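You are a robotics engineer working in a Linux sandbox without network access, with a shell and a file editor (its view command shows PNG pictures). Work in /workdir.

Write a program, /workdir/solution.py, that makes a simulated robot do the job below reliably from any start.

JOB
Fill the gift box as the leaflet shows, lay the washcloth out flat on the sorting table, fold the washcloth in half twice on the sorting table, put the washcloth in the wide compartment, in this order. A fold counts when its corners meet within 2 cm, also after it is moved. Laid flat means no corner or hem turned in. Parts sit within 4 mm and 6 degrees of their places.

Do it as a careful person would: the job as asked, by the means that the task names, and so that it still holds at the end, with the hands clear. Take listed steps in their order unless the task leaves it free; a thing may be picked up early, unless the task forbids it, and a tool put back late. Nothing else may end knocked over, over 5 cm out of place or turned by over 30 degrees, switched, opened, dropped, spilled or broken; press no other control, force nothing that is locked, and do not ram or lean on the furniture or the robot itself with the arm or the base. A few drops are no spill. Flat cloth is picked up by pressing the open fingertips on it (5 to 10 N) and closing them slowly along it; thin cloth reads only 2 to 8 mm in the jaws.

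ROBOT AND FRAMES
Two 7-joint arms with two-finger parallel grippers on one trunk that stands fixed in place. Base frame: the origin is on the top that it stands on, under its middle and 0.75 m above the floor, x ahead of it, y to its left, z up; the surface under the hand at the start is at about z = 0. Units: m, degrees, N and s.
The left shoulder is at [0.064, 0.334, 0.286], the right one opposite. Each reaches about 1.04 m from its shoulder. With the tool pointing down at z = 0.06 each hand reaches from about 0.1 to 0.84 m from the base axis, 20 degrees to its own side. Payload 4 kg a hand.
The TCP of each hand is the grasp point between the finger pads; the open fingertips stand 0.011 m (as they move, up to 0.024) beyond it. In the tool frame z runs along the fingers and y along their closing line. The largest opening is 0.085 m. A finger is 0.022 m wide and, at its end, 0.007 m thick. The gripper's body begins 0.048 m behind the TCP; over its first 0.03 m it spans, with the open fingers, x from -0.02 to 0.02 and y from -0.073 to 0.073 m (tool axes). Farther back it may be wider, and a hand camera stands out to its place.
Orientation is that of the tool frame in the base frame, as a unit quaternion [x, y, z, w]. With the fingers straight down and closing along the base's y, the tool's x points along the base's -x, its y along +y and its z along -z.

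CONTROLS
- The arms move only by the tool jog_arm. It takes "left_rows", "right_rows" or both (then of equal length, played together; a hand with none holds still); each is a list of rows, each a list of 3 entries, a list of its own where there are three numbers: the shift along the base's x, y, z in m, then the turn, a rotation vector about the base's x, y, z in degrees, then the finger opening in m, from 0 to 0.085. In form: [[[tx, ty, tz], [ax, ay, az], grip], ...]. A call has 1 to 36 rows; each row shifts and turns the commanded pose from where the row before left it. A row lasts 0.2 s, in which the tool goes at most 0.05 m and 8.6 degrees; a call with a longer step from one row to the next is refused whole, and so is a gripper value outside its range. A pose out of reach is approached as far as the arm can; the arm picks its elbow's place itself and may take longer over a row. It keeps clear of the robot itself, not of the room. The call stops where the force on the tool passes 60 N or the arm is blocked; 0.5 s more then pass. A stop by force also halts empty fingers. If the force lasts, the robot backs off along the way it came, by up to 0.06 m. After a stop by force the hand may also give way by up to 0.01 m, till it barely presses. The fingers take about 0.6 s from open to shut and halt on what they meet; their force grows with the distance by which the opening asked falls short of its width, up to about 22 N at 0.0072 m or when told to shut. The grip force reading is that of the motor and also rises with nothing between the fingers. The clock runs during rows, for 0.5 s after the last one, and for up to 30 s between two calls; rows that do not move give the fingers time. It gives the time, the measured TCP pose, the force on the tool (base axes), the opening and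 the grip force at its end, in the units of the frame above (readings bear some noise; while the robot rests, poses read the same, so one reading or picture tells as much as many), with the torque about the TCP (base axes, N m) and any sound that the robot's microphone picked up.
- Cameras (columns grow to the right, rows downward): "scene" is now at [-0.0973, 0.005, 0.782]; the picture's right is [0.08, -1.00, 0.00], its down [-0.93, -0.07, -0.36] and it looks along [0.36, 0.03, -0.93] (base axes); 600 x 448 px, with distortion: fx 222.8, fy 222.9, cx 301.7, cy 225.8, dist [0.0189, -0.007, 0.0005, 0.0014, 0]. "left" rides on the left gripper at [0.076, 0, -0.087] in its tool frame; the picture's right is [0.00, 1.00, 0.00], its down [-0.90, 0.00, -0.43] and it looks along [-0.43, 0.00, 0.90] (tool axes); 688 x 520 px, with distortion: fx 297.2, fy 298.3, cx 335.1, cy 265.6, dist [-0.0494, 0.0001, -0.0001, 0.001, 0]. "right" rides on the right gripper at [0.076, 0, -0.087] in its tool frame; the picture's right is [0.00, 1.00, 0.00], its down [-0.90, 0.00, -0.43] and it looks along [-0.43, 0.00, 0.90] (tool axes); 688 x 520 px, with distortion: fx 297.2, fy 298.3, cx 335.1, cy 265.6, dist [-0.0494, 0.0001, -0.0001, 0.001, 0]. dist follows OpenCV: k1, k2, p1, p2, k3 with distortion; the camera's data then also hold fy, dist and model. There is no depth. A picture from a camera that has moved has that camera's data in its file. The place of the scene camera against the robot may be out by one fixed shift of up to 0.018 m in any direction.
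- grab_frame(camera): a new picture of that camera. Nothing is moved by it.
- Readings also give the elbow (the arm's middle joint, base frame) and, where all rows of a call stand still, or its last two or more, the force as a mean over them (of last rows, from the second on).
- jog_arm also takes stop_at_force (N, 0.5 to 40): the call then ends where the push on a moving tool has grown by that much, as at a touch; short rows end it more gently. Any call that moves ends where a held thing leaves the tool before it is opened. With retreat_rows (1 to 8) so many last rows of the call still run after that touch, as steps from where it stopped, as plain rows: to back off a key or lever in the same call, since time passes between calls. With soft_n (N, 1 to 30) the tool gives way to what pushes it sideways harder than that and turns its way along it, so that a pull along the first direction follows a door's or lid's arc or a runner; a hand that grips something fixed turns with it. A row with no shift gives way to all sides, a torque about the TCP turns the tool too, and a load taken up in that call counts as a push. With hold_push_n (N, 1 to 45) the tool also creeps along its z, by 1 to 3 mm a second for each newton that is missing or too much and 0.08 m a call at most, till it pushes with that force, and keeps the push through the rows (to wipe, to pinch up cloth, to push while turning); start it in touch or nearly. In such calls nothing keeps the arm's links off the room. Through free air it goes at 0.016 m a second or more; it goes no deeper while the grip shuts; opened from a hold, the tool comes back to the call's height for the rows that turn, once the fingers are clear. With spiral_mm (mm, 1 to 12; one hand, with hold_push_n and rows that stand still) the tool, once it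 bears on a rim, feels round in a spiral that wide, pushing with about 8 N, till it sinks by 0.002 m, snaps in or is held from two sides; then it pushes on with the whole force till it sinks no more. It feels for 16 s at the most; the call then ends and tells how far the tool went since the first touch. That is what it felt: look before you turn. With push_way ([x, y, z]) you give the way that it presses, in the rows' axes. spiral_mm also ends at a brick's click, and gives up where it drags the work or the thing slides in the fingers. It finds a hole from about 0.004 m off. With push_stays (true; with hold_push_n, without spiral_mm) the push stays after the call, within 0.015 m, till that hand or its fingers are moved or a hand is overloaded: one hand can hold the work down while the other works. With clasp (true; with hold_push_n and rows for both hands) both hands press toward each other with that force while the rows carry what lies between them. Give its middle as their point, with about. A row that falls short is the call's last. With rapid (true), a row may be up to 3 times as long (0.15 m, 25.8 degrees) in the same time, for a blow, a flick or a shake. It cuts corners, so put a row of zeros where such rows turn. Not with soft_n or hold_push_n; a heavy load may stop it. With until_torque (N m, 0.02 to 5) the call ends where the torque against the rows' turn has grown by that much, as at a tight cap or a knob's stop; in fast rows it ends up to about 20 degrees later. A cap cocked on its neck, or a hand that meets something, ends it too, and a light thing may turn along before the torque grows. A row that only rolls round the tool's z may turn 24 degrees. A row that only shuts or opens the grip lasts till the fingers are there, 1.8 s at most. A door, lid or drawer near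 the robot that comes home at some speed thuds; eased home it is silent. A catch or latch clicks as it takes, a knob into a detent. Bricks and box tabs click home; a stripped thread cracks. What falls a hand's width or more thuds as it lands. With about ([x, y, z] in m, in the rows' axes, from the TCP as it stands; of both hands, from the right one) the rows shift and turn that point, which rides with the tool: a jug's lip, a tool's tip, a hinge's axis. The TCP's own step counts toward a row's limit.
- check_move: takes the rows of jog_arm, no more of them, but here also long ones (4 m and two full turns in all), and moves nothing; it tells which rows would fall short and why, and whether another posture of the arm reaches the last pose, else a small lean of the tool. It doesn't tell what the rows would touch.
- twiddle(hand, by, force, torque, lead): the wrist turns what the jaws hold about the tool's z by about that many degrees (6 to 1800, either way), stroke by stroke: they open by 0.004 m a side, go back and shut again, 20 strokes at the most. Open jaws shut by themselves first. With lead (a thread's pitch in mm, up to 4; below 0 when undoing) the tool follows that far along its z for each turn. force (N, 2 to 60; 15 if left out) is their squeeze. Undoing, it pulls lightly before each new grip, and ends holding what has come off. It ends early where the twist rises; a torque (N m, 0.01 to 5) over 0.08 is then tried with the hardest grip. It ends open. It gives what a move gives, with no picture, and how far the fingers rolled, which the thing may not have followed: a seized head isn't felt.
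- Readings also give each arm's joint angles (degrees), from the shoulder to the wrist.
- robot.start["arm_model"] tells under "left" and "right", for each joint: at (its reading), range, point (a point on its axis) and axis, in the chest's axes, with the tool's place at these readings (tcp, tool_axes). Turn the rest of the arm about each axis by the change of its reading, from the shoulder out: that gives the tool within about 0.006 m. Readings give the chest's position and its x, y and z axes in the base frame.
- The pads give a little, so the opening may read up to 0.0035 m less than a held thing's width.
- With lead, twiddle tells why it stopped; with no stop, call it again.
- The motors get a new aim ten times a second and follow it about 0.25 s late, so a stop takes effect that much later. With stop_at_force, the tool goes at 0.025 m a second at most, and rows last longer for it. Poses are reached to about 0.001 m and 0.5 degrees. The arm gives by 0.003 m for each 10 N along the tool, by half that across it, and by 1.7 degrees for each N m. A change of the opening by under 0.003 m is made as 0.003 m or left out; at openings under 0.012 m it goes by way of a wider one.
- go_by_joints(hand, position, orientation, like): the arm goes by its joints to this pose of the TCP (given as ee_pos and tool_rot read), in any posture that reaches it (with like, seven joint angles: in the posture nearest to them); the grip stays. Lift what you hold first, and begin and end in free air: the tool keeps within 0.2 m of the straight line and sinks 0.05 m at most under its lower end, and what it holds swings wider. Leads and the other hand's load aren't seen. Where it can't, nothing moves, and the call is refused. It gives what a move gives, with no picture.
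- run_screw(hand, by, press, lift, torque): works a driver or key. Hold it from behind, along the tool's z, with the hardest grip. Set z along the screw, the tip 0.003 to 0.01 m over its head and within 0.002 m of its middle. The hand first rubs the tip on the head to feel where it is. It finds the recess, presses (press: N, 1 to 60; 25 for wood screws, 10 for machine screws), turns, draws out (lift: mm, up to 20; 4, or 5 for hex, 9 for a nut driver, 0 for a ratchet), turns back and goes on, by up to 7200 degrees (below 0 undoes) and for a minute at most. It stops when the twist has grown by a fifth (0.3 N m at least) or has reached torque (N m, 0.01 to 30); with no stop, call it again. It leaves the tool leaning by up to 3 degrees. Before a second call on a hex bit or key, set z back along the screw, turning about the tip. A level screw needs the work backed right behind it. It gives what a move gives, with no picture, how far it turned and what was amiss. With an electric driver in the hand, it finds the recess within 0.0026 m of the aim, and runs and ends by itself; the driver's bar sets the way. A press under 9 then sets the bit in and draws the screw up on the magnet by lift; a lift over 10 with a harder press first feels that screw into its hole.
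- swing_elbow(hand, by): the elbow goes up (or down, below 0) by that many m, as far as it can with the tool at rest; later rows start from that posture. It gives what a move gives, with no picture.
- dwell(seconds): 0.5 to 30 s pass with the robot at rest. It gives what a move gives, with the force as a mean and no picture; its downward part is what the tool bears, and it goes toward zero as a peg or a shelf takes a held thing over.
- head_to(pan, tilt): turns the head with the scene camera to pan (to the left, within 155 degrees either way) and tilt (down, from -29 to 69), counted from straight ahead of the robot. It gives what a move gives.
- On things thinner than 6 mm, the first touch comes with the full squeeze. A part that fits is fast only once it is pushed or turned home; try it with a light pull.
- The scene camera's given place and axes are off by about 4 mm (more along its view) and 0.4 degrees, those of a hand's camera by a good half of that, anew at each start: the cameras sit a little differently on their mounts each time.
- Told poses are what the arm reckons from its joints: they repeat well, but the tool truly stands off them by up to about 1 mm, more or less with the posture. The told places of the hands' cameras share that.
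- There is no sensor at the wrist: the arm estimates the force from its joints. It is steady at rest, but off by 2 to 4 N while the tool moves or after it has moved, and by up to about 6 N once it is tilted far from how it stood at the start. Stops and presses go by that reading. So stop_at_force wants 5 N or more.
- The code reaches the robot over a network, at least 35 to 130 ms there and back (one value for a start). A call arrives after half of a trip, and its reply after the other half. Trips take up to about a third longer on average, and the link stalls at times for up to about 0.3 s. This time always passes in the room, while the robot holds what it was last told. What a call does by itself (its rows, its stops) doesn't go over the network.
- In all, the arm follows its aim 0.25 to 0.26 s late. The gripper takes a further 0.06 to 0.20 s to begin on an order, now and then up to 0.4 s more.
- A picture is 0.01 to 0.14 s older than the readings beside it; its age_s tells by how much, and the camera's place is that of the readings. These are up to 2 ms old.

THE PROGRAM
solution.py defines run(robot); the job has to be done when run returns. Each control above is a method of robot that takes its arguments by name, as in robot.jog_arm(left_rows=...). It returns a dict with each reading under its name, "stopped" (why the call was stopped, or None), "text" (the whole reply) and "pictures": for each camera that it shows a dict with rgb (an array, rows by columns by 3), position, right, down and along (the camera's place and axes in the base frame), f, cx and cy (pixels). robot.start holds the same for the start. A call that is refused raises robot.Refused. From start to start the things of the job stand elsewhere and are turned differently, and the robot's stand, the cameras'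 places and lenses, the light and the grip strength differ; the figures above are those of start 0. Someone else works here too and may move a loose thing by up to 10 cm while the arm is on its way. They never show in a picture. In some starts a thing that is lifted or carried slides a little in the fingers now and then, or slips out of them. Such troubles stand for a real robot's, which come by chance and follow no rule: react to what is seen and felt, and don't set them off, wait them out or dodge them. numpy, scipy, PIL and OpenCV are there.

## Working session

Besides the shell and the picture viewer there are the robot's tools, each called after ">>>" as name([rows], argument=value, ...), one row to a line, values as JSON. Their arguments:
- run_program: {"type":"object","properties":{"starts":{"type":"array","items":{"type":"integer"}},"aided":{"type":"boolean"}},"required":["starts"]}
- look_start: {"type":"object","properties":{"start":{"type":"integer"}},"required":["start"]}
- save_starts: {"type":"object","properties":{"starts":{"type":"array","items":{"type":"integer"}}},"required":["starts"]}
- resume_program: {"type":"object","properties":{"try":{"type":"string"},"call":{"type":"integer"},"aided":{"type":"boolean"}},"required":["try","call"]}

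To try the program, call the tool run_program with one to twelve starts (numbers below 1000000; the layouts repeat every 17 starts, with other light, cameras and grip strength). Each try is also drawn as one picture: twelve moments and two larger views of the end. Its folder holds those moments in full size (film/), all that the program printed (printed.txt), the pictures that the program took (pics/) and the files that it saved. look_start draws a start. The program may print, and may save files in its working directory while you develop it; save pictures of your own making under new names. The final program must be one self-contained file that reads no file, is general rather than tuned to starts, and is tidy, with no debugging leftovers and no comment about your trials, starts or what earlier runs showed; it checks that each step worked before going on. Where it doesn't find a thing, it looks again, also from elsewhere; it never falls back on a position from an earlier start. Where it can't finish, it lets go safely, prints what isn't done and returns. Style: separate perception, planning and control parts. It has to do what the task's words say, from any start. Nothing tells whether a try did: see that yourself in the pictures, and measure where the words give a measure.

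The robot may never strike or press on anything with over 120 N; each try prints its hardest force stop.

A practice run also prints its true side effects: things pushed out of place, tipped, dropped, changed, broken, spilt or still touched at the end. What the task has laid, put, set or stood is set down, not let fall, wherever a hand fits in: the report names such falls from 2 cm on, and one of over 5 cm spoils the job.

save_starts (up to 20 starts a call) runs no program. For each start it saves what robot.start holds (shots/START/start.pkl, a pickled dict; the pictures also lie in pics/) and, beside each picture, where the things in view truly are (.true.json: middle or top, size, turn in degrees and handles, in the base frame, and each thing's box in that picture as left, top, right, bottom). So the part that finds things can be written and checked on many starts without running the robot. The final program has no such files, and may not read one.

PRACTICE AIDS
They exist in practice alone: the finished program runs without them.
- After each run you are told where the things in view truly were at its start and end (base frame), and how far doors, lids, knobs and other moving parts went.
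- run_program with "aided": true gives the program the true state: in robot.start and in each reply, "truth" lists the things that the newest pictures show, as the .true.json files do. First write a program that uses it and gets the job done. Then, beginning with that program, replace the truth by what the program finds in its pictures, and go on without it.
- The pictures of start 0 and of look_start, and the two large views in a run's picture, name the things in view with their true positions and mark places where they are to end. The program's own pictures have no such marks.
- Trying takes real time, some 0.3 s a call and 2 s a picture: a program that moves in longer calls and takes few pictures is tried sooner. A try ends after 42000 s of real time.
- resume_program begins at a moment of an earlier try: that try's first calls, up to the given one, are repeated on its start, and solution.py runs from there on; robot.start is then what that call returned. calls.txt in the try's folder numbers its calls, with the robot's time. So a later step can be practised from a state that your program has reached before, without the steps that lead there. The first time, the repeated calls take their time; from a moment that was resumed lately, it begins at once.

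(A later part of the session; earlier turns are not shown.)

>>> run_program(starts=[136,137,138,139,140,141,143,145,146,148,150,151], aided=true)

```text
start 136: the program ran to its end; ended at 547 s after 305 calls; force stops 0; side effects: none; picture: runs/096_start136/film.png
truly, at the start (base frame, m): long strip middle [0.566, -0.481, 0.028], turned -45.0 degrees; short strip middle [0.495, -0.552, 0.028], turned -45.0 degrees; short strip middle [0.53, -0.516, 0.028], turned -45.0 degrees; pink jar middle [0.453, -0.598, 0.04], turned -7.0 degrees; yellow jar middle [0.417, -0.744, 0.037], turned 25.0 degrees; green jar middle [0.4, -0.544, 0.04], turned -32.0 degrees; purple jar middle [0.346, -0.598, 0.04], turned -107.0 degrees; orange jar middle [0.539, -0.68, 0.037], turned 95.0 degrees; blue jar middle [0.4, -0.651, 0.04], turned -82.0 degrees; washcloth middle [0.089, -0.157, 0.021], its own corners [[0.121, -0.195, 0.003], [0.082, -0.085, 0.005], [0.023, -0.172, 0.03], [0.092, -0.267, 0.003]], 28% lying open; sorting table top [0.362, -0.189, 0.0], turned -45.0 degrees; wide compartment top [0.365, -0.381, 0.01], turned -45.0 degrees; gift leaflet middle [0.389, -0.051, 0.133], turned -35.0 degrees; gift box middle [0.327, -0.419, 0.031], turned -45.0 degrees; gift board middle [0.407, -0.499, 0.01], turned -45.0 degrees
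truly, at the end (base frame, m): long strip middle [0.264, -0.483, 0.03], turned -45.0 degrees; short strip middle [0.244, -0.462, 0.03], turned -136.0 degrees; short strip middle [0.284, -0.503, 0.03], turned -135.0 degrees; pink jar middle [0.242, -0.423, 0.043], turned -8.0 degrees; yellow jar middle [0.281, -0.464, 0.043], turned 23.0 degrees; green jar middle [0.323, -0.505, 0.043], turned -33.0 degrees; purple jar middle [0.205, -0.461, 0.043], turned -108.0 degrees; orange jar middle [0.246, -0.5, 0.043], turned 96.0 degrees; washcloth middle [0.35, -0.365, 0.023], its own corners [[0.358, -0.276, 0.02], [0.357, -0.277, 0.014], [0.348, -0.283, 0.039], [0.36, -0.273, 0.025]], 25% lying open; sorting table top [0.362, -0.189, 0.0], turned -45.0 degrees; wide compartment top [0.365, -0.384, 0.01], turned -45.0 degrees; gift box middle [0.327, -0.421, 0.031], turned -45.0 degrees; gift board middle [0.406, -0.499, 0.01], turned -45.0 degrees; gift leaflet middle [0.411, -0.028, 0.133], turned -39.0 degrees
truly, parts that move: right drawer of the table slides from 0 (shut) to 310 (open) mm: 0 at the start, 0 to 0 on the way, 0 at the end

start 137: the program ran to its end; ended at 219 s after 121 calls; force stops 0; side effects: none; picture: runs/096_start137/film.png
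truly, at the start (base frame, m): long strip middle [0.566, -0.481, 0.028], turned -45.0 degrees; short strip middle [0.495, -0.552, 0.028], turned -45.0 degrees; short strip middle [0.53, -0.516, 0.028], turned -45.0 degrees; pink jar middle [0.453, -0.598, 0.04], turned -7.0 degrees; yellow jar middle [0.435, -0.718, 0.04], turned 44.0 degrees; green jar middle [0.4, -0.544, 0.04], turned -32.0 degrees; purple jar middle [0.346, -0.598, 0.04], turned -107.0 degrees; orange jar middle [0.539, -0.651, 0.04], turned -29.0 degrees; blue jar middle [0.4, -0.651, 0.04], turned -82.0 degrees; washcloth middle [0.146, -0.148, 0.02], its own corners [[0.178, -0.186, 0.003], [0.156, -0.073, 0.005], [0.041, -0.063, 0.007], [0.149, -0.263, 0.003]], 34% lying open; sorting table top [0.362, -0.189, 0.0], turned -45.0 degrees; wide compartment top [0.365, -0.381, 0.01], turned -45.0 degrees; gift leaflet middle [0.466, -0.081, 0.133], turned -48.0 degrees; gift board middle [0.407, -0.499, 0.01], turned -45.0 degrees; gift box middle [0.327, -0.419, 0.031], turned -45.0 degrees; teal t-shirt middle [0.606, -0.788, 0.037], its own corners (two of the hem, then the upper outer ends) [[0.662, -0.845, 0.002], [0.602, -0.801, 0.001], [0.638, -0.688, 0.001], [0.586, -0.885, 0.001]], the middle of its top edge [0.556, -0.72, 0.005], 19% lying open
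truly, at the end (base frame, m): long strip middle [0.591, -0.462, 0.049], turned -44.0 degrees; short strip middle [0.494, -0.552, 0.028], turned -45.0 degrees; short strip middle [0.53, -0.519, 0.028], turned -45.0 degrees; pink jar middle [0.454, -0.602, 0.04], turned -10.0 degrees; yellow jar middle [0.435, -0.718, 0.04], turned 44.0 degrees; green jar middle [0.451, -0.552, 0.029], turned -118.0 degrees; purple jar middle [0.346, -0.599, 0.04], turned -107.0 degrees; orange jar middle [0.538, -0.651, 0.04], turned -29.0 degrees; blue jar middle [0.399, -0.652, 0.04], turned -82.0 degrees; washcloth middle [0.146, -0.148, 0.02], its own corners [[0.178, -0.186, 0.003], [0.156, -0.073, 0.005], [0.041, -0.063, 0.007], [0.149, -0.263, 0.003]], 34% lying open; sorting table top [0.362, -0.189, 0.0], turned -45.0 degrees; wide compartment top [0.659, -0.354, 0.012], turned -38.0 degrees; gift box middle [0.627, -0.395, 0.037], turned -38.0 degrees; gift board middle [0.406, -0.499, 0.01], turned -45.0 degrees; gift leaflet middle [0.494, -0.051, 0.133], turned -37.0 degrees; teal t-shirt middle [0.606, -0.788, 0.037], its own corners (two of the hem, then the upper outer ends) [[0.662, -0.845, 0.002], [0.602, -0.801, 0.001], [0.638, -0.688, 0.001], [0.586, -0.885, 0.001]], the middle of its top edge [0.556, -0.72, 0.005], 19% lying open

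start 138: the program ran to its end; ended at 807 s after 443 calls; force stops 0; side effects: none; picture: runs/096_start138/film.png
truly, at the start (base frame, m): long strip middle [0.531, -0.516, 0.028], turned -45.0 degrees; short strip middle [0.46, -0.587, 0.028], turned -45.0 degrees; short strip middle [0.495, -0.551, 0.028], turned -45.0 degrees; pink jar middle [0.418, -0.633, 0.04], turned -7.0 degrees; yellow jar middle [0.42, -0.769, 0.04], turned -88.0 degrees; green jar middle [0.365, -0.58, 0.04], turned -32.0 degrees; purple jar middle [0.311, -0.633, 0.04], turned -107.0 degrees; orange jar middle [0.475, -0.717, 0.04], turned 19.0 degrees; blue jar middle [0.364, -0.686, 0.04], turned -82.0 degrees; washcloth middle [0.06, -0.143, 0.022], its own corners [[0.095, -0.177, 0.003], [0.057, -0.065, 0.007], [0.008, -0.168, 0.035], [0.061, -0.25, 0.003]], 28% lying open; sorting table top [0.327, -0.224, 0.0], turned -45.0 degrees; wide compartment top [0.33, -0.417, 0.01], turned -45.0 degrees; gift leaflet middle [0.392, -0.066, 0.133], turned -60.0 degrees; gift board middle [0.371, -0.534, 0.01], turned -45.0 degrees; gift box middle [0.292, -0.455, 0.031], turned -45.0 degrees
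truly, at the end (base frame, m): short strip middle [0.212, -0.496, 0.03], turned -135.0 degrees; short strip middle [0.253, -0.537, 0.03], turned -135.0 degrees; pink jar middle [0.21, -0.456, 0.043], turned 40.0 degrees; yellow jar middle [0.251, -0.498, 0.043], turned -88.0 degrees; green jar middle [0.291, -0.538, 0.043], turned -48.0 degrees; washcloth middle [0.319, -0.395, 0.023], its own corners [[0.32, -0.317, 0.049], [0.326, -0.308, 0.012], [0.33, -0.303, 0.017], [0.327, -0.304, 0.027]], 25% lying open; sorting table top [0.327, -0.224, 0.0], turned -45.0 degrees; wide compartment top [0.332, -0.417, 0.01], turned -45.0 degrees; gift box middle [0.294, -0.454, 0.031], turned -45.0 degrees; gift board middle [0.371, -0.534, 0.01], turned -45.0 degrees; gift leaflet middle [0.419, -0.044, 0.133], turned -57.0 degrees

start 139: the program ran to its end; ended at 862 s after 452 calls; force stops 0; side effects: none; picture: runs/096_start139/film.png
truly, at the start (base frame, m): long strip middle [0.495, -0.481, 0.028], turned -45.0 degrees; short strip middle [0.424, -0.551, 0.028], turned -45.0 degrees; short strip middle [0.46, -0.516, 0.028], turned -45.0 degrees; pink jar middle [0.383, -0.597, 0.04], turned -7.0 degrees; yellow jar middle [0.367, -0.757, 0.038], turned -60.0 degrees; green jar middle [0.33, -0.544, 0.04], turned -32.0 degrees; purple jar middle [0.276, -0.598, 0.04], turned -107.0 degrees; orange jar middle [0.436, -0.65, 0.04], turned 18.0 degrees; blue jar middle [0.329, -0.651, 0.04], turned -82.0 degrees; washcloth middle [-0.035, -0.178, 0.021], its own corners [[0.001, -0.212, 0.003], [-0.044, -0.108, 0.005], [-0.097, -0.195, 0.03], [-0.029, -0.287, 0.003]], 28% lying open; sorting table top [0.292, -0.189, 0.0], turned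 -45.0 degrees; wide compartment top [0.295, -0.381, 0.01], turned -45.0 degrees; gift leaflet middle [0.433, -0.083, 0.133], turned -54.0 degrees; gift board middle [0.336, -0.498, 0.01], turned -45.0 degrees; gift box middle [0.257, -0.419, 0.031], turned -45.0 degrees
truly, at the end (base frame, m): long strip middle [0.195, -0.482, 0.03], turned -45.0 degrees; short strip middle [0.175, -0.462, 0.03], turned 45.0 degrees; short strip middle [0.216, -0.503, 0.03], turned -135.0 degrees; pink jar middle [0.174, -0.422, 0.043], turned -8.0 degrees; yellow jar middle [0.214, -0.466, 0.043], turned -60.0 degrees; green jar middle [0.256, -0.503, 0.043], turned -47.0 degrees; blue jar middle [0.219, -0.543, 0.043], turned -82.0 degrees; washcloth middle [0.276, -0.361, 0.026], its own corners [[0.289, -0.271, 0.015], [0.28, -0.283, 0.032], [0.285, -0.276, 0.042], [0.273, -0.287, 0.051]], 23% lying open; sorting table top [0.292, -0.189, 0.0], turned -45.0 degrees; wide compartment top [0.295, -0.382, 0.01], turned -45.0 degrees; gift box middle [0.257, -0.42, 0.031], turned -45.0 degrees; gift board middle [0.336, -0.498, 0.01], turned -45.0 degrees; gift leaflet middle [0.444, -0.076, 0.133], turned -55.0 degrees
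truly, parts that move: right drawer of the table slides from 0 (shut) to 310 (open) mm: 0 at the start, 0 to 0 on the way, 0 at the end

start 140: the program ran to its end; ended at 1141 s after 593 calls; force stops 0; side effects: none; picture: runs/096_start140/film.png
truly, at the start (base frame, m): long strip middle [0.495, -0.481, 0.028], turned -45.0 degrees; short strip middle [0.424, -0.551, 0.028], turned -45.0 degrees; short strip middle [0.46, -0.516, 0.028], turned -45.0 degrees; pink jar middle [0.383, -0.597, 0.04], turned -7.0 degrees; yellow jar middle [0.382, -0.704, 0.04], turned -57.0 degrees; green jar middle [0.33, -0.544, 0.04], turned -32.0 degrees; purple jar middle [0.255, -0.609, 0.04], turned -39.0 degrees; orange jar middle [0.436, -0.65, 0.04], turned 18.0 degrees; blue jar middle [0.329, -0.651, 0.04], turned -82.0 degrees; washcloth middle [0.009, -0.158, 0.021], its own corners [[0.045, -0.189, 0.003], [-0.006, -0.085, 0.007], [-0.056, -0.184, 0.033], [0.035, -0.26, 0.003]], 28% lying open; sorting table top [0.292, -0.189, 0.0], turned -45.0 degrees; wide compartment top [0.295, -0.381, 0.01], turned -45.0 degrees; gift leaflet middle [0.394, -0.052, 0.133], turned -59.0 degrees; gift board middle [0.336, -0.498, 0.01], turned -45.0 degrees; gift box middle [0.257, -0.419, 0.031], turned -45.0 degrees
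truly, at the end (base frame, m): long strip middle [0.195, -0.481, 0.03], turned -45.0 degrees; short strip middle [0.174, -0.461, 0.03], turned 45.0 degrees; short strip middle [0.215, -0.502, 0.03], turned -135.0 degrees; pink jar middle [0.175, -0.423, 0.043], turned -8.0 degrees; yellow jar middle [0.214, -0.463, 0.043], turned -58.0 degrees; green jar middle [0.255, -0.504, 0.043], turned -48.0 degrees; blue jar middle [0.217, -0.541, 0.043], turned -82.0 degrees; washcloth middle [0.281, -0.363, 0.023], its own corners [[0.279, -0.281, 0.037], [0.288, -0.273, 0.031], [0.288, -0.274, 0.025], [0.285, -0.276, 0.013]], 25% lying open; sorting table top [0.292, -0.189, 0.0], turned -45.0 degrees; wide compartment top [0.295, -0.382, 0.01], turned -45.0 degrees; gift box middle [0.257, -0.42, 0.031], turned -45.0 degrees; gift board middle [0.336, -0.498, 0.01], turned -45.0 degrees; gift leaflet middle [0.416, -0.037, 0.133], turned -57.0 degrees

start 141: the program ran to its end; ended at 608 s after 324 calls; force stops 0; side effects: none; picture: runs/096_start141/film.png
truly, at the start (base frame, m): long strip middle [0.566, -0.481, 0.028], turned -45.0 degrees; short strip middle [0.495, -0.552, 0.028], turned -45.0 degrees; short strip middle [0.53, -0.516, 0.028], turned -45.0 degrees; pink jar middle [0.453, -0.598, 0.04], turned -7.0 degrees; yellow jar middle [0.438, -0.725, 0.04], turned 116.0 degrees; green jar middle [0.4, -0.544, 0.04], turned -32.0 degrees; purple jar middle [0.346, -0.598, 0.04], turned -107.0 degrees; orange jar middle [0.506, -0.651, 0.04], turned 18.0 degrees; blue jar middle [0.4, -0.651, 0.04], turned -82.0 degrees; washcloth middle [0.15, -0.116, 0.02], its own corners [[0.182, -0.159, 0.003], [0.171, -0.043,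 0.003], [0.082, -0.111, 0.027], [0.125, -0.224, 0.003]], 32% lying open; sorting table top [0.362, -0.189, 0.0], turned -45.0 degrees; wide compartment top [0.365, -0.381, 0.01], turned -45.0 degrees; gift leaflet middle [0.398, -0.02, 0.133], turned -28.0 degrees; gift box middle [0.327, -0.419, 0.031], turned -45.0 degrees; gift board middle [0.407, -0.499, 0.01], turned -45.0 degrees
truly, at the end (base frame, m): long strip middle [0.265, -0.483, 0.03], turned -45.0 degrees; short strip middle [0.245, -0.463, 0.03], turned -136.0 degrees; short strip middle [0.286, -0.504, 0.03], turned -135.0 degrees; pink jar middle [0.242, -0.424, 0.043], turned -8.0 degrees; yellow jar middle [0.283, -0.465, 0.043], turned 115.0 degrees; green jar middle [0.323, -0.506, 0.043], turned -34.0 degrees; purple jar middle [0.206, -0.462, 0.043], turned -108.0 degrees; orange jar middle [0.248, -0.503, 0.043], turned 17.0 degrees; washcloth middle [0.348, -0.367, 0.025], its own corners [[0.358, -0.274, 0.013], [0.35, -0.283, 0.024], [0.356, -0.277, 0.031], [0.343, -0.288, 0.034]], 24% lying open; sorting table top [0.362, -0.189, 0.0], turned -45.0 degrees; wide compartment top [0.365, -0.384, 0.01], turned -45.0 degrees; gift box middle [0.327, -0.421, 0.031], turned -45.0 degrees; gift board middle [0.406, -0.499, 0.01], turned -45.0 degrees; gift leaflet middle [0.411, -0.006, 0.133], turned -31.0 degrees
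truly, parts that move: right drawer of the table slides from 0 (shut) to 310 (open) mm: 0 at the start, 0 to 0 on the way, 0 at the end

start 143: the program ran to its end; ended at 607 s after 351 calls; force stops 0; side effects: none; picture: runs/096_start143/film.png
truly, at the start (base frame, m): long strip middle [0.566, -0.481, 0.028], turned -45.0 degrees; short strip middle [0.495, -0.552, 0.028], turned -45.0 degrees; short strip middle [0.53, -0.516, 0.028], turned -45.0 degrees; pink jar middle [0.453, -0.598, 0.04], turned -7.0 degrees; yellow jar middle [0.448, -0.745, 0.04], turned 92.0 degrees; green jar middle [0.4, -0.544, 0.04], turned -32.0 degrees; purple jar middle [0.346, -0.598, 0.04], turned -107.0 degrees; orange jar middle [0.52, -0.681, 0.04], turned 13.0 degrees; blue jar middle [0.4, -0.651, 0.04], turned -82.0 degrees; washcloth middle [0.102, -0.163, 0.021], its own corners [[0.138, -0.197, 0.003], [0.088, -0.089, 0.007], [0.032, -0.189, 0.031], [0.129, -0.264, 0.003]], 28% lying open; sorting table top [0.362, -0.189, 0.0], turned -45.0 degrees; wide compartment top [0.365, -0.381, 0.01], turned -45.0 degrees; gift leaflet middle [0.497, -0.071, 0.133], turned -33.0 degrees; gift box middle [0.327, -0.419, 0.031], turned -45.0 degrees; gift board middle [0.407, -0.499, 0.01], turned -45.0 degrees
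truly, at the end (base frame, m): long strip middle [0.264, -0.483, 0.03], turned -45.0 degrees; short strip middle [0.244, -0.462, 0.03], turned -136.0 degrees; short strip middle [0.284, -0.504, 0.03], turned -135.0 degrees; pink jar middle [0.242, -0.423, 0.043], turned -8.0 degrees; yellow jar middle [0.281, -0.462, 0.043], turned 91.0 degrees; green jar middle [0.323, -0.505, 0.043], turned -33.0 degrees; purple jar middle [0.205, -0.462, 0.043], turned -109.0 degrees; orange jar middle [0.244, -0.502, 0.043], turned 13.0 degrees; washcloth middle [0.349, -0.363, 0.025], its own corners [[0.368, -0.276, 0.023], [0.353, -0.277, 0.016], [0.354, -0.284, 0.055], [0.361, -0.271, 0.031]], 25% lying open; sorting table top [0.362, -0.189, 0.0], turned -45.0 degrees; wide compartment top [0.364, -0.384, 0.01], turned -45.0 degrees; gift box middle [0.326, -0.421, 0.031], turned -45.0 degrees; gift board middle [0.406, -0.499, 0.01], turned -45.0 degrees; gift leaflet middle [0.497, -0.071, 0.133], turned -33.0 degrees
truly, parts that move: right drawer of the table slides from 0 (shut) to 310 (open) mm: 0 at the start, 0 to 0 on the way, 0 at the end

start 145: the program ran to its end; ended at 408 s after 257 calls; force stops 0; side effects: none; picture: runs/096_start145/film.png
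truly, at the start (base frame, m): long strip middle [0.566, -0.481, 0.028], turned -45.0 degrees; short strip middle [0.495, -0.551, 0.028], turned -45.0 degrees; short strip middle [0.531, -0.516, 0.028], turned -45.0 degrees; pink jar middle [0.453, -0.597, 0.04], turned -7.0 degrees; yellow jar middle [0.484, -0.734, 0.038], turned 150.0 degrees; green jar middle [0.4, -0.544, 0.04], turned -32.0 degrees; purple jar middle [0.347, -0.598, 0.04], turned -107.0 degrees; orange jar middle [0.507, -0.65, 0.04], turned 18.0 degrees; blue jar middle [0.4, -0.651, 0.04], turned -82.0 degrees; washcloth middle [0.15, -0.12, 0.019], its own corners [[0.178, -0.162, 0.003], [0.169, -0.047, 0.003], [0.058, -0.013, 0.023], [0.115, -0.224, 0.003]], 36% lying open; sorting table top [0.362, -0.189, 0.0], turned -45.0 degrees; wide compartment top [0.365, -0.381, 0.01], turned -45.0 degrees; gift leaflet middle [0.383, -0.046, 0.133], turned -49.0 degrees
truly, at the end (base frame, m): long strip middle [0.266, -0.483, 0.03], turned -45.0 degrees; short strip middle [0.245, -0.463, 0.03], turned -131.0 degrees; short strip middle [0.286, -0.504, 0.03], turned -136.0 degrees; pink jar middle [0.242, -0.423, 0.043], turned -8.0 degrees; yellow jar middle [0.283, -0.464, 0.044], turned 56.0 degrees; green jar middle [0.324, -0.504, 0.044], turned -33.0 degrees; purple jar middle [0.218, -0.482, 0.071], turned -33.0 degrees; orange jar middle [0.555, -0.583, 0.04], turned 15.0 degrees; blue jar middle [0.399, -0.651, 0.04], turned -82.0 degrees; washcloth middle [0.15, -0.12, 0.019], its own corners [[0.178, -0.162, 0.003], [0.169, -0.047, 0.003], [0.058, -0.013, 0.023], [0.115, -0.224, 0.003]], 36% lying open; sorting table top [0.362, -0.189, 0.0], turned -45.0 degrees; wide compartment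 top [0.365, -0.383, 0.01], turned -45.0 degrees; gift box middle [0.327, -0.421, 0.031], turned -45.0 degrees; gift board middle [0.406, -0.499, 0.01], turned -45.0 degrees; gift leaflet middle [0.383, -0.046, 0.133], turned -49.0 degrees

start 146: the program ran to its end; ended at 427 s after 220 calls; force stops 0; side effects: none; picture: runs/096_start146/film.png
truly, at the start (base frame, m): long strip middle [0.566, -0.481, 0.028], turned -45.0 degrees; short strip middle [0.495, -0.552, 0.028], turned -45.0 degrees; short strip middle [0.53, -0.516, 0.028], turned -45.0 degrees; pink jar middle [0.453, -0.598, 0.04], turned -7.0 degrees; yellow jar middle [0.43, -0.751, 0.037], turned -131.0 degrees; green jar middle [0.401, -0.532, 0.04], turned 62.0 degrees; purple jar middle [0.346, -0.598, 0.04], turned -107.0 degrees; orange jar middle [0.525, -0.646, 0.04], turned -172.0 degrees; blue jar middle [0.4, -0.651, 0.04], turned -82.0 degrees; washcloth middle [0.131, -0.104, 0.022], its own corners [[0.163, -0.136, 0.003], [0.133, -0.027, 0.007], [0.06, -0.112, 0.032], [0.133, -0.212, 0.003]], 28% lying open; sorting table top [0.362, -0.189, 0.0], turned -45.0 degrees; wide compartment top [0.365, -0.381, 0.01], turned -45.0 degrees; gift leaflet middle [0.436, -0.08, 0.133], turned -58.0 degrees; gift board middle [0.407, -0.499, 0.01], turned -45.0 degrees; gift box middle [0.327, -0.419, 0.031], turned -45.0 degrees; teal t-shirt middle [0.606, -0.788, 0.037], its own corners (two of the hem, then the upper outer ends) [[0.662, -0.845, 0.002], [0.602, -0.801, 0.001], [0.638, -0.688, 0.001], [0.586, -0.885, 0.001]], the middle of its top edge [0.556, -0.72, 0.005], 19% lying open
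truly, at the end (base frame, m): long strip middle [0.529, -0.464, 0.02], turned -46.0 degrees; short strip middle [0.249, -0.459, 0.03], turned -135.0 degrees; short strip middle [0.286, -0.498, 0.03], turned -44.0 degrees; pink jar middle [0.457, -0.594, 0.04], turned -7.0 degrees; yellow jar middle [0.431, -0.75, 0.037], turned -131.0 degrees; green jar middle [0.404, -0.529, 0.04], turned 62.0 degrees; purple jar middle [0.35, -0.595, 0.04], turned -107.0 degrees; orange jar middle [0.529, -0.642, 0.04], turned -172.0 degrees; blue jar middle [0.403, -0.648, 0.04], turned -82.0 degrees; washcloth middle [0.131, -0.104, 0.022], its own corners [[0.163, -0.136, 0.003], [0.133, -0.027, 0.007], [0.06, -0.112, 0.032], [0.133, -0.212, 0.003]], 28% lying open; sorting table top [0.362, -0.189, 0.0], turned -45.0 degrees; wide compartment top [0.367, -0.378, 0.01], turned -45.0 degrees; teal t-shirt middle [0.606, -0.788, 0.037], its own corners (two of the hem, then the upper outer ends) [[0.662, -0.845, 0.002], [0.602, -0.801, 0.001], [0.638, -0.688, 0.001], [0.586, -0.885, 0.001]], the middle of its top edge [0.556, -0.72, 0.005], 19% lying open; gift board middle [0.409, -0.495, 0.01], turned -45.0 degrees; gift leaflet middle [0.436, -0.08, 0.133], turned -58.0 degrees; gift box middle [0.33, -0.417, 0.031], turned -45.0 degrees

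start 148: the program ran to its end; ended at 986 s after 520 calls; force stops 0; side effects: none; picture: runs/096_start148/film.png
truly, at the start (base frame, m): long strip middle [0.566, -0.481, 0.028], turned -45.0 degrees; short strip middle [0.495, -0.552, 0.028], turned -45.0 degrees; short strip middle [0.53, -0.516, 0.028], turned -45.0 degrees; pink jar middle [0.453, -0.598, 0.04], turned -7.0 degrees; yellow jar middle [0.443, -0.74, 0.04], turned 160.0 degrees; green jar middle [0.4, -0.544, 0.04], turned -32.0 degrees; purple jar middle [0.346, -0.598, 0.04], turned -107.0 degrees; orange jar middle [0.506, -0.651, 0.04], turned 18.0 degrees; blue jar middle [0.4, -0.651, 0.04], turned -82.0 degrees; washcloth middle [0.127, -0.142, 0.024], its own corners [[0.15, -0.178, 0.003], [0.137, -0.063, 0.009], [0.148, -0.159, 0.062], [0.085, -0.244, 0.003]], 25% lying open; sorting table top [0.362, -0.189, 0.0], turned -45.0 degrees; wide compartment top [0.365, -0.381, 0.01], turned -45.0 degrees; gift leaflet middle [0.398, -0.046, 0.133], turned -53.0 degrees; gift board middle [0.407, -0.499, 0.01], turned -45.0 degrees; gift box middle [0.327, -0.419, 0.031], turned -45.0 degrees; teal t-shirt middle [0.606, -0.788, 0.037], its own corners (two of the hem, then the upper outer ends) [[0.662, -0.845, 0.002], [0.602, -0.801, 0.001], [0.638, -0.688, 0.001], [0.586, -0.885, 0.001]], the middle of its top edge [0.556, -0.72, 0.005], 19% lying open
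truly, at the end (base frame, m): long strip middle [0.265, -0.482, 0.03], turned -45.0 degrees; short strip middle [0.245, -0.462, 0.03], turned -135.0 degrees; short strip middle [0.286, -0.502, 0.03], turned -135.0 degrees; pink jar middle [0.244, -0.422, 0.043], turned -8.0 degrees; yellow jar middle [0.282, -0.462, 0.043], turned 160.0 degrees; green jar middle [0.324, -0.504, 0.043], turned -33.0 degrees; purple jar middle [0.206, -0.461, 0.043], turned -107.0 degrees; washcloth middle [0.349, -0.367, 0.023], its own corners [[0.352, -0.279, 0.013], [0.354, -0.284, 0.029], [0.356, -0.276, 0.038], [0.342, -0.288, 0.043]], 26% lying open; sorting table top [0.362, -0.189, 0.0], turned -45.0 degrees; wide compartment top [0.365, -0.383, 0.01], turned -45.0 degrees; gift box middle [0.328, -0.421, 0.031], turned -45.0 degrees; gift board middle [0.406, -0.499, 0.01], turned -45.0 degrees; gift leaflet middle [0.413, -0.034, 0.133], turned -52.0 degrees

start 150: the program ran to its end; ended at 811 s after 458 calls; force stops 0; side effects: none; picture: runs/096_start150/film.png
truly, at the start (base frame, m): long strip middle [0.566, -0.481, 0.028], turned -45.0 degrees; short strip middle [0.495, -0.552, 0.028], turned -45.0 degrees; short strip middle [0.53, -0.516, 0.028], turned -45.0 degrees; pink jar middle [0.443, -0.591, 0.04], turned -44.0 degrees; yellow jar middle [0.465, -0.755, 0.037], turned -105.0 degrees; green jar middle [0.388, -0.54, 0.04], turned 52.0 degrees; purple jar middle [0.346, -0.598, 0.04], turned -107.0 degrees; orange jar middle [0.506, -0.651, 0.04], turned 17.0 degrees; blue jar middle [0.4, -0.651, 0.04], turned -83.0 degrees; washcloth middle [0.119, -0.148, 0.022], its own corners [[0.148, -0.187, 0.003], [0.133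, -0.07, 0.007], [0.044, -0.151, 0.035], [0.115, -0.256, 0.003]], 30% lying open; sorting table top [0.362, -0.189, 0.0], turned -45.0 degrees; wide compartment top [0.365, -0.381, 0.01], turned -45.0 degrees; gift leaflet middle [0.446, -0.11, 0.133], turned -56.0 degrees; gift board middle [0.407, -0.499, 0.01], turned -45.0 degrees
truly, at the end (base frame, m): long strip middle [0.266, -0.481, 0.03], turned -45.0 degrees; short strip middle [0.246, -0.46, 0.03], turned -136.0 degrees; short strip middle [0.286, -0.502, 0.03], turned -135.0 degrees; pink jar middle [0.244, -0.422, 0.043], turned -44.0 degrees; yellow jar middle [0.283, -0.463, 0.043], turned -102.0 degrees; green jar middle [0.326, -0.503, 0.043], turned 53.0 degrees; purple jar middle [0.206, -0.458, 0.043], turned -109.0 degrees; orange jar middle [0.246, -0.5, 0.043], turned 17.0 degrees; blue jar middle [0.289, -0.543, 0.043], turned -81.0 degrees; washcloth middle [0.35, -0.362, 0.024], its own corners [[0.354, -0.277, 0.038], [0.352, -0.28, 0.013], [0.367, -0.275, 0.015], [0.363, -0.268, 0.021]], 26% lying open; sorting table top [0.362, -0.189, 0.0], turned -45.0 degrees; wide compartment top [0.366, -0.382, 0.01], turned -45.0 degrees; gift box middle [0.328, -0.42, 0.031], turned -45.0 degrees; gift board middle [0.407, -0.499, 0.01], turned -45.0 degrees; gift leaflet middle [0.458, -0.103, 0.133], turned -56.0 degrees
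truly, parts that move: right drawer of the table slides from 0 (shut) to 310 (open) mm: 0 at the start, 0 to 0 on the way, 0 at the end

start 151: the program ran to its end; ended at 527 s after 311 calls; force stops 0; side effects: none; picture: runs/096_start151/film.png
truly, at the start (base frame, m): long strip middle [0.566, -0.481, 0.028], turned -45.0 degrees; short strip middle [0.495, -0.551, 0.028], turned -45.0 degrees; short strip middle [0.531, -0.516, 0.028], turned -45.0 degrees; pink jar middle [0.453, -0.597, 0.04], turned -7.0 degrees; yellow jar middle [0.468, -0.726, 0.04], turned 151.0 degrees; green jar middle [0.4, -0.544, 0.04], turned -32.0 degrees; purple jar middle [0.347, -0.598, 0.04], turned -107.0 degrees; orange jar middle [0.507, -0.65, 0.04], turned 18.0 degrees; blue jar middle [0.4, -0.651, 0.04], turned -82.0 degrees; washcloth middle [0.074, -0.16, 0.022], its own corners [[0.108, -0.195, 0.003], [0.073, -0.082, 0.006], [0.002, -0.173, 0.032], [0.076, -0.266, 0.003]], 29% lying open; sorting table top [0.362, -0.189, 0.0], turned -45.0 degrees; wide compartment top [0.365, -0.381, 0.01], turned -45.0 degrees; gift leaflet middle [0.462, -0.073, 0.133], turned -45.0 degrees; gift box middle [0.328, -0.419, 0.031], turned -45.0 degrees; gift board middle [0.407, -0.498, 0.01], turned -45.0 degrees
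truly, at the end (base frame, m): long strip middle [0.266, -0.481, 0.03], turned -45.0 degrees; short strip middle [0.246, -0.46, 0.03], turned -135.0 degrees; short strip middle [0.286, -0.501, 0.03], turned -136.0 degrees; pink jar middle [0.246, -0.421, 0.043], turned -7.0 degrees; yellow jar middle [0.283, -0.461, 0.043], turned 149.0 degrees; green jar middle [0.325, -0.502, 0.043], turned -33.0 degrees; purple jar middle [0.206, -0.458, 0.043], turned -109.0 degrees; orange jar middle [0.247, -0.499, 0.043], turned 17.0 degrees; blue jar middle [0.287, -0.543, 0.043], turned -79.0 degrees; washcloth middle [0.355, -0.361, 0.023], its own corners [[0.372, -0.275, 0.024], [0.37, -0.276, 0.017], [0.349, -0.283, 0.045], [0.363, -0.272, 0.019]], 26% lying open; sorting table top [0.362, -0.189, 0.0], turned -45.0 degrees; wide compartment top [0.366, -0.382, 0.01], turned -45.0 degrees; gift box middle [0.328, -0.42, 0.031], turned -45.0 degrees; gift board middle [0.407, -0.498, 0.01], turned -45.0 degrees; gift leaflet middle [0.462, -0.073, 0.133], turned -45.0 degrees
```

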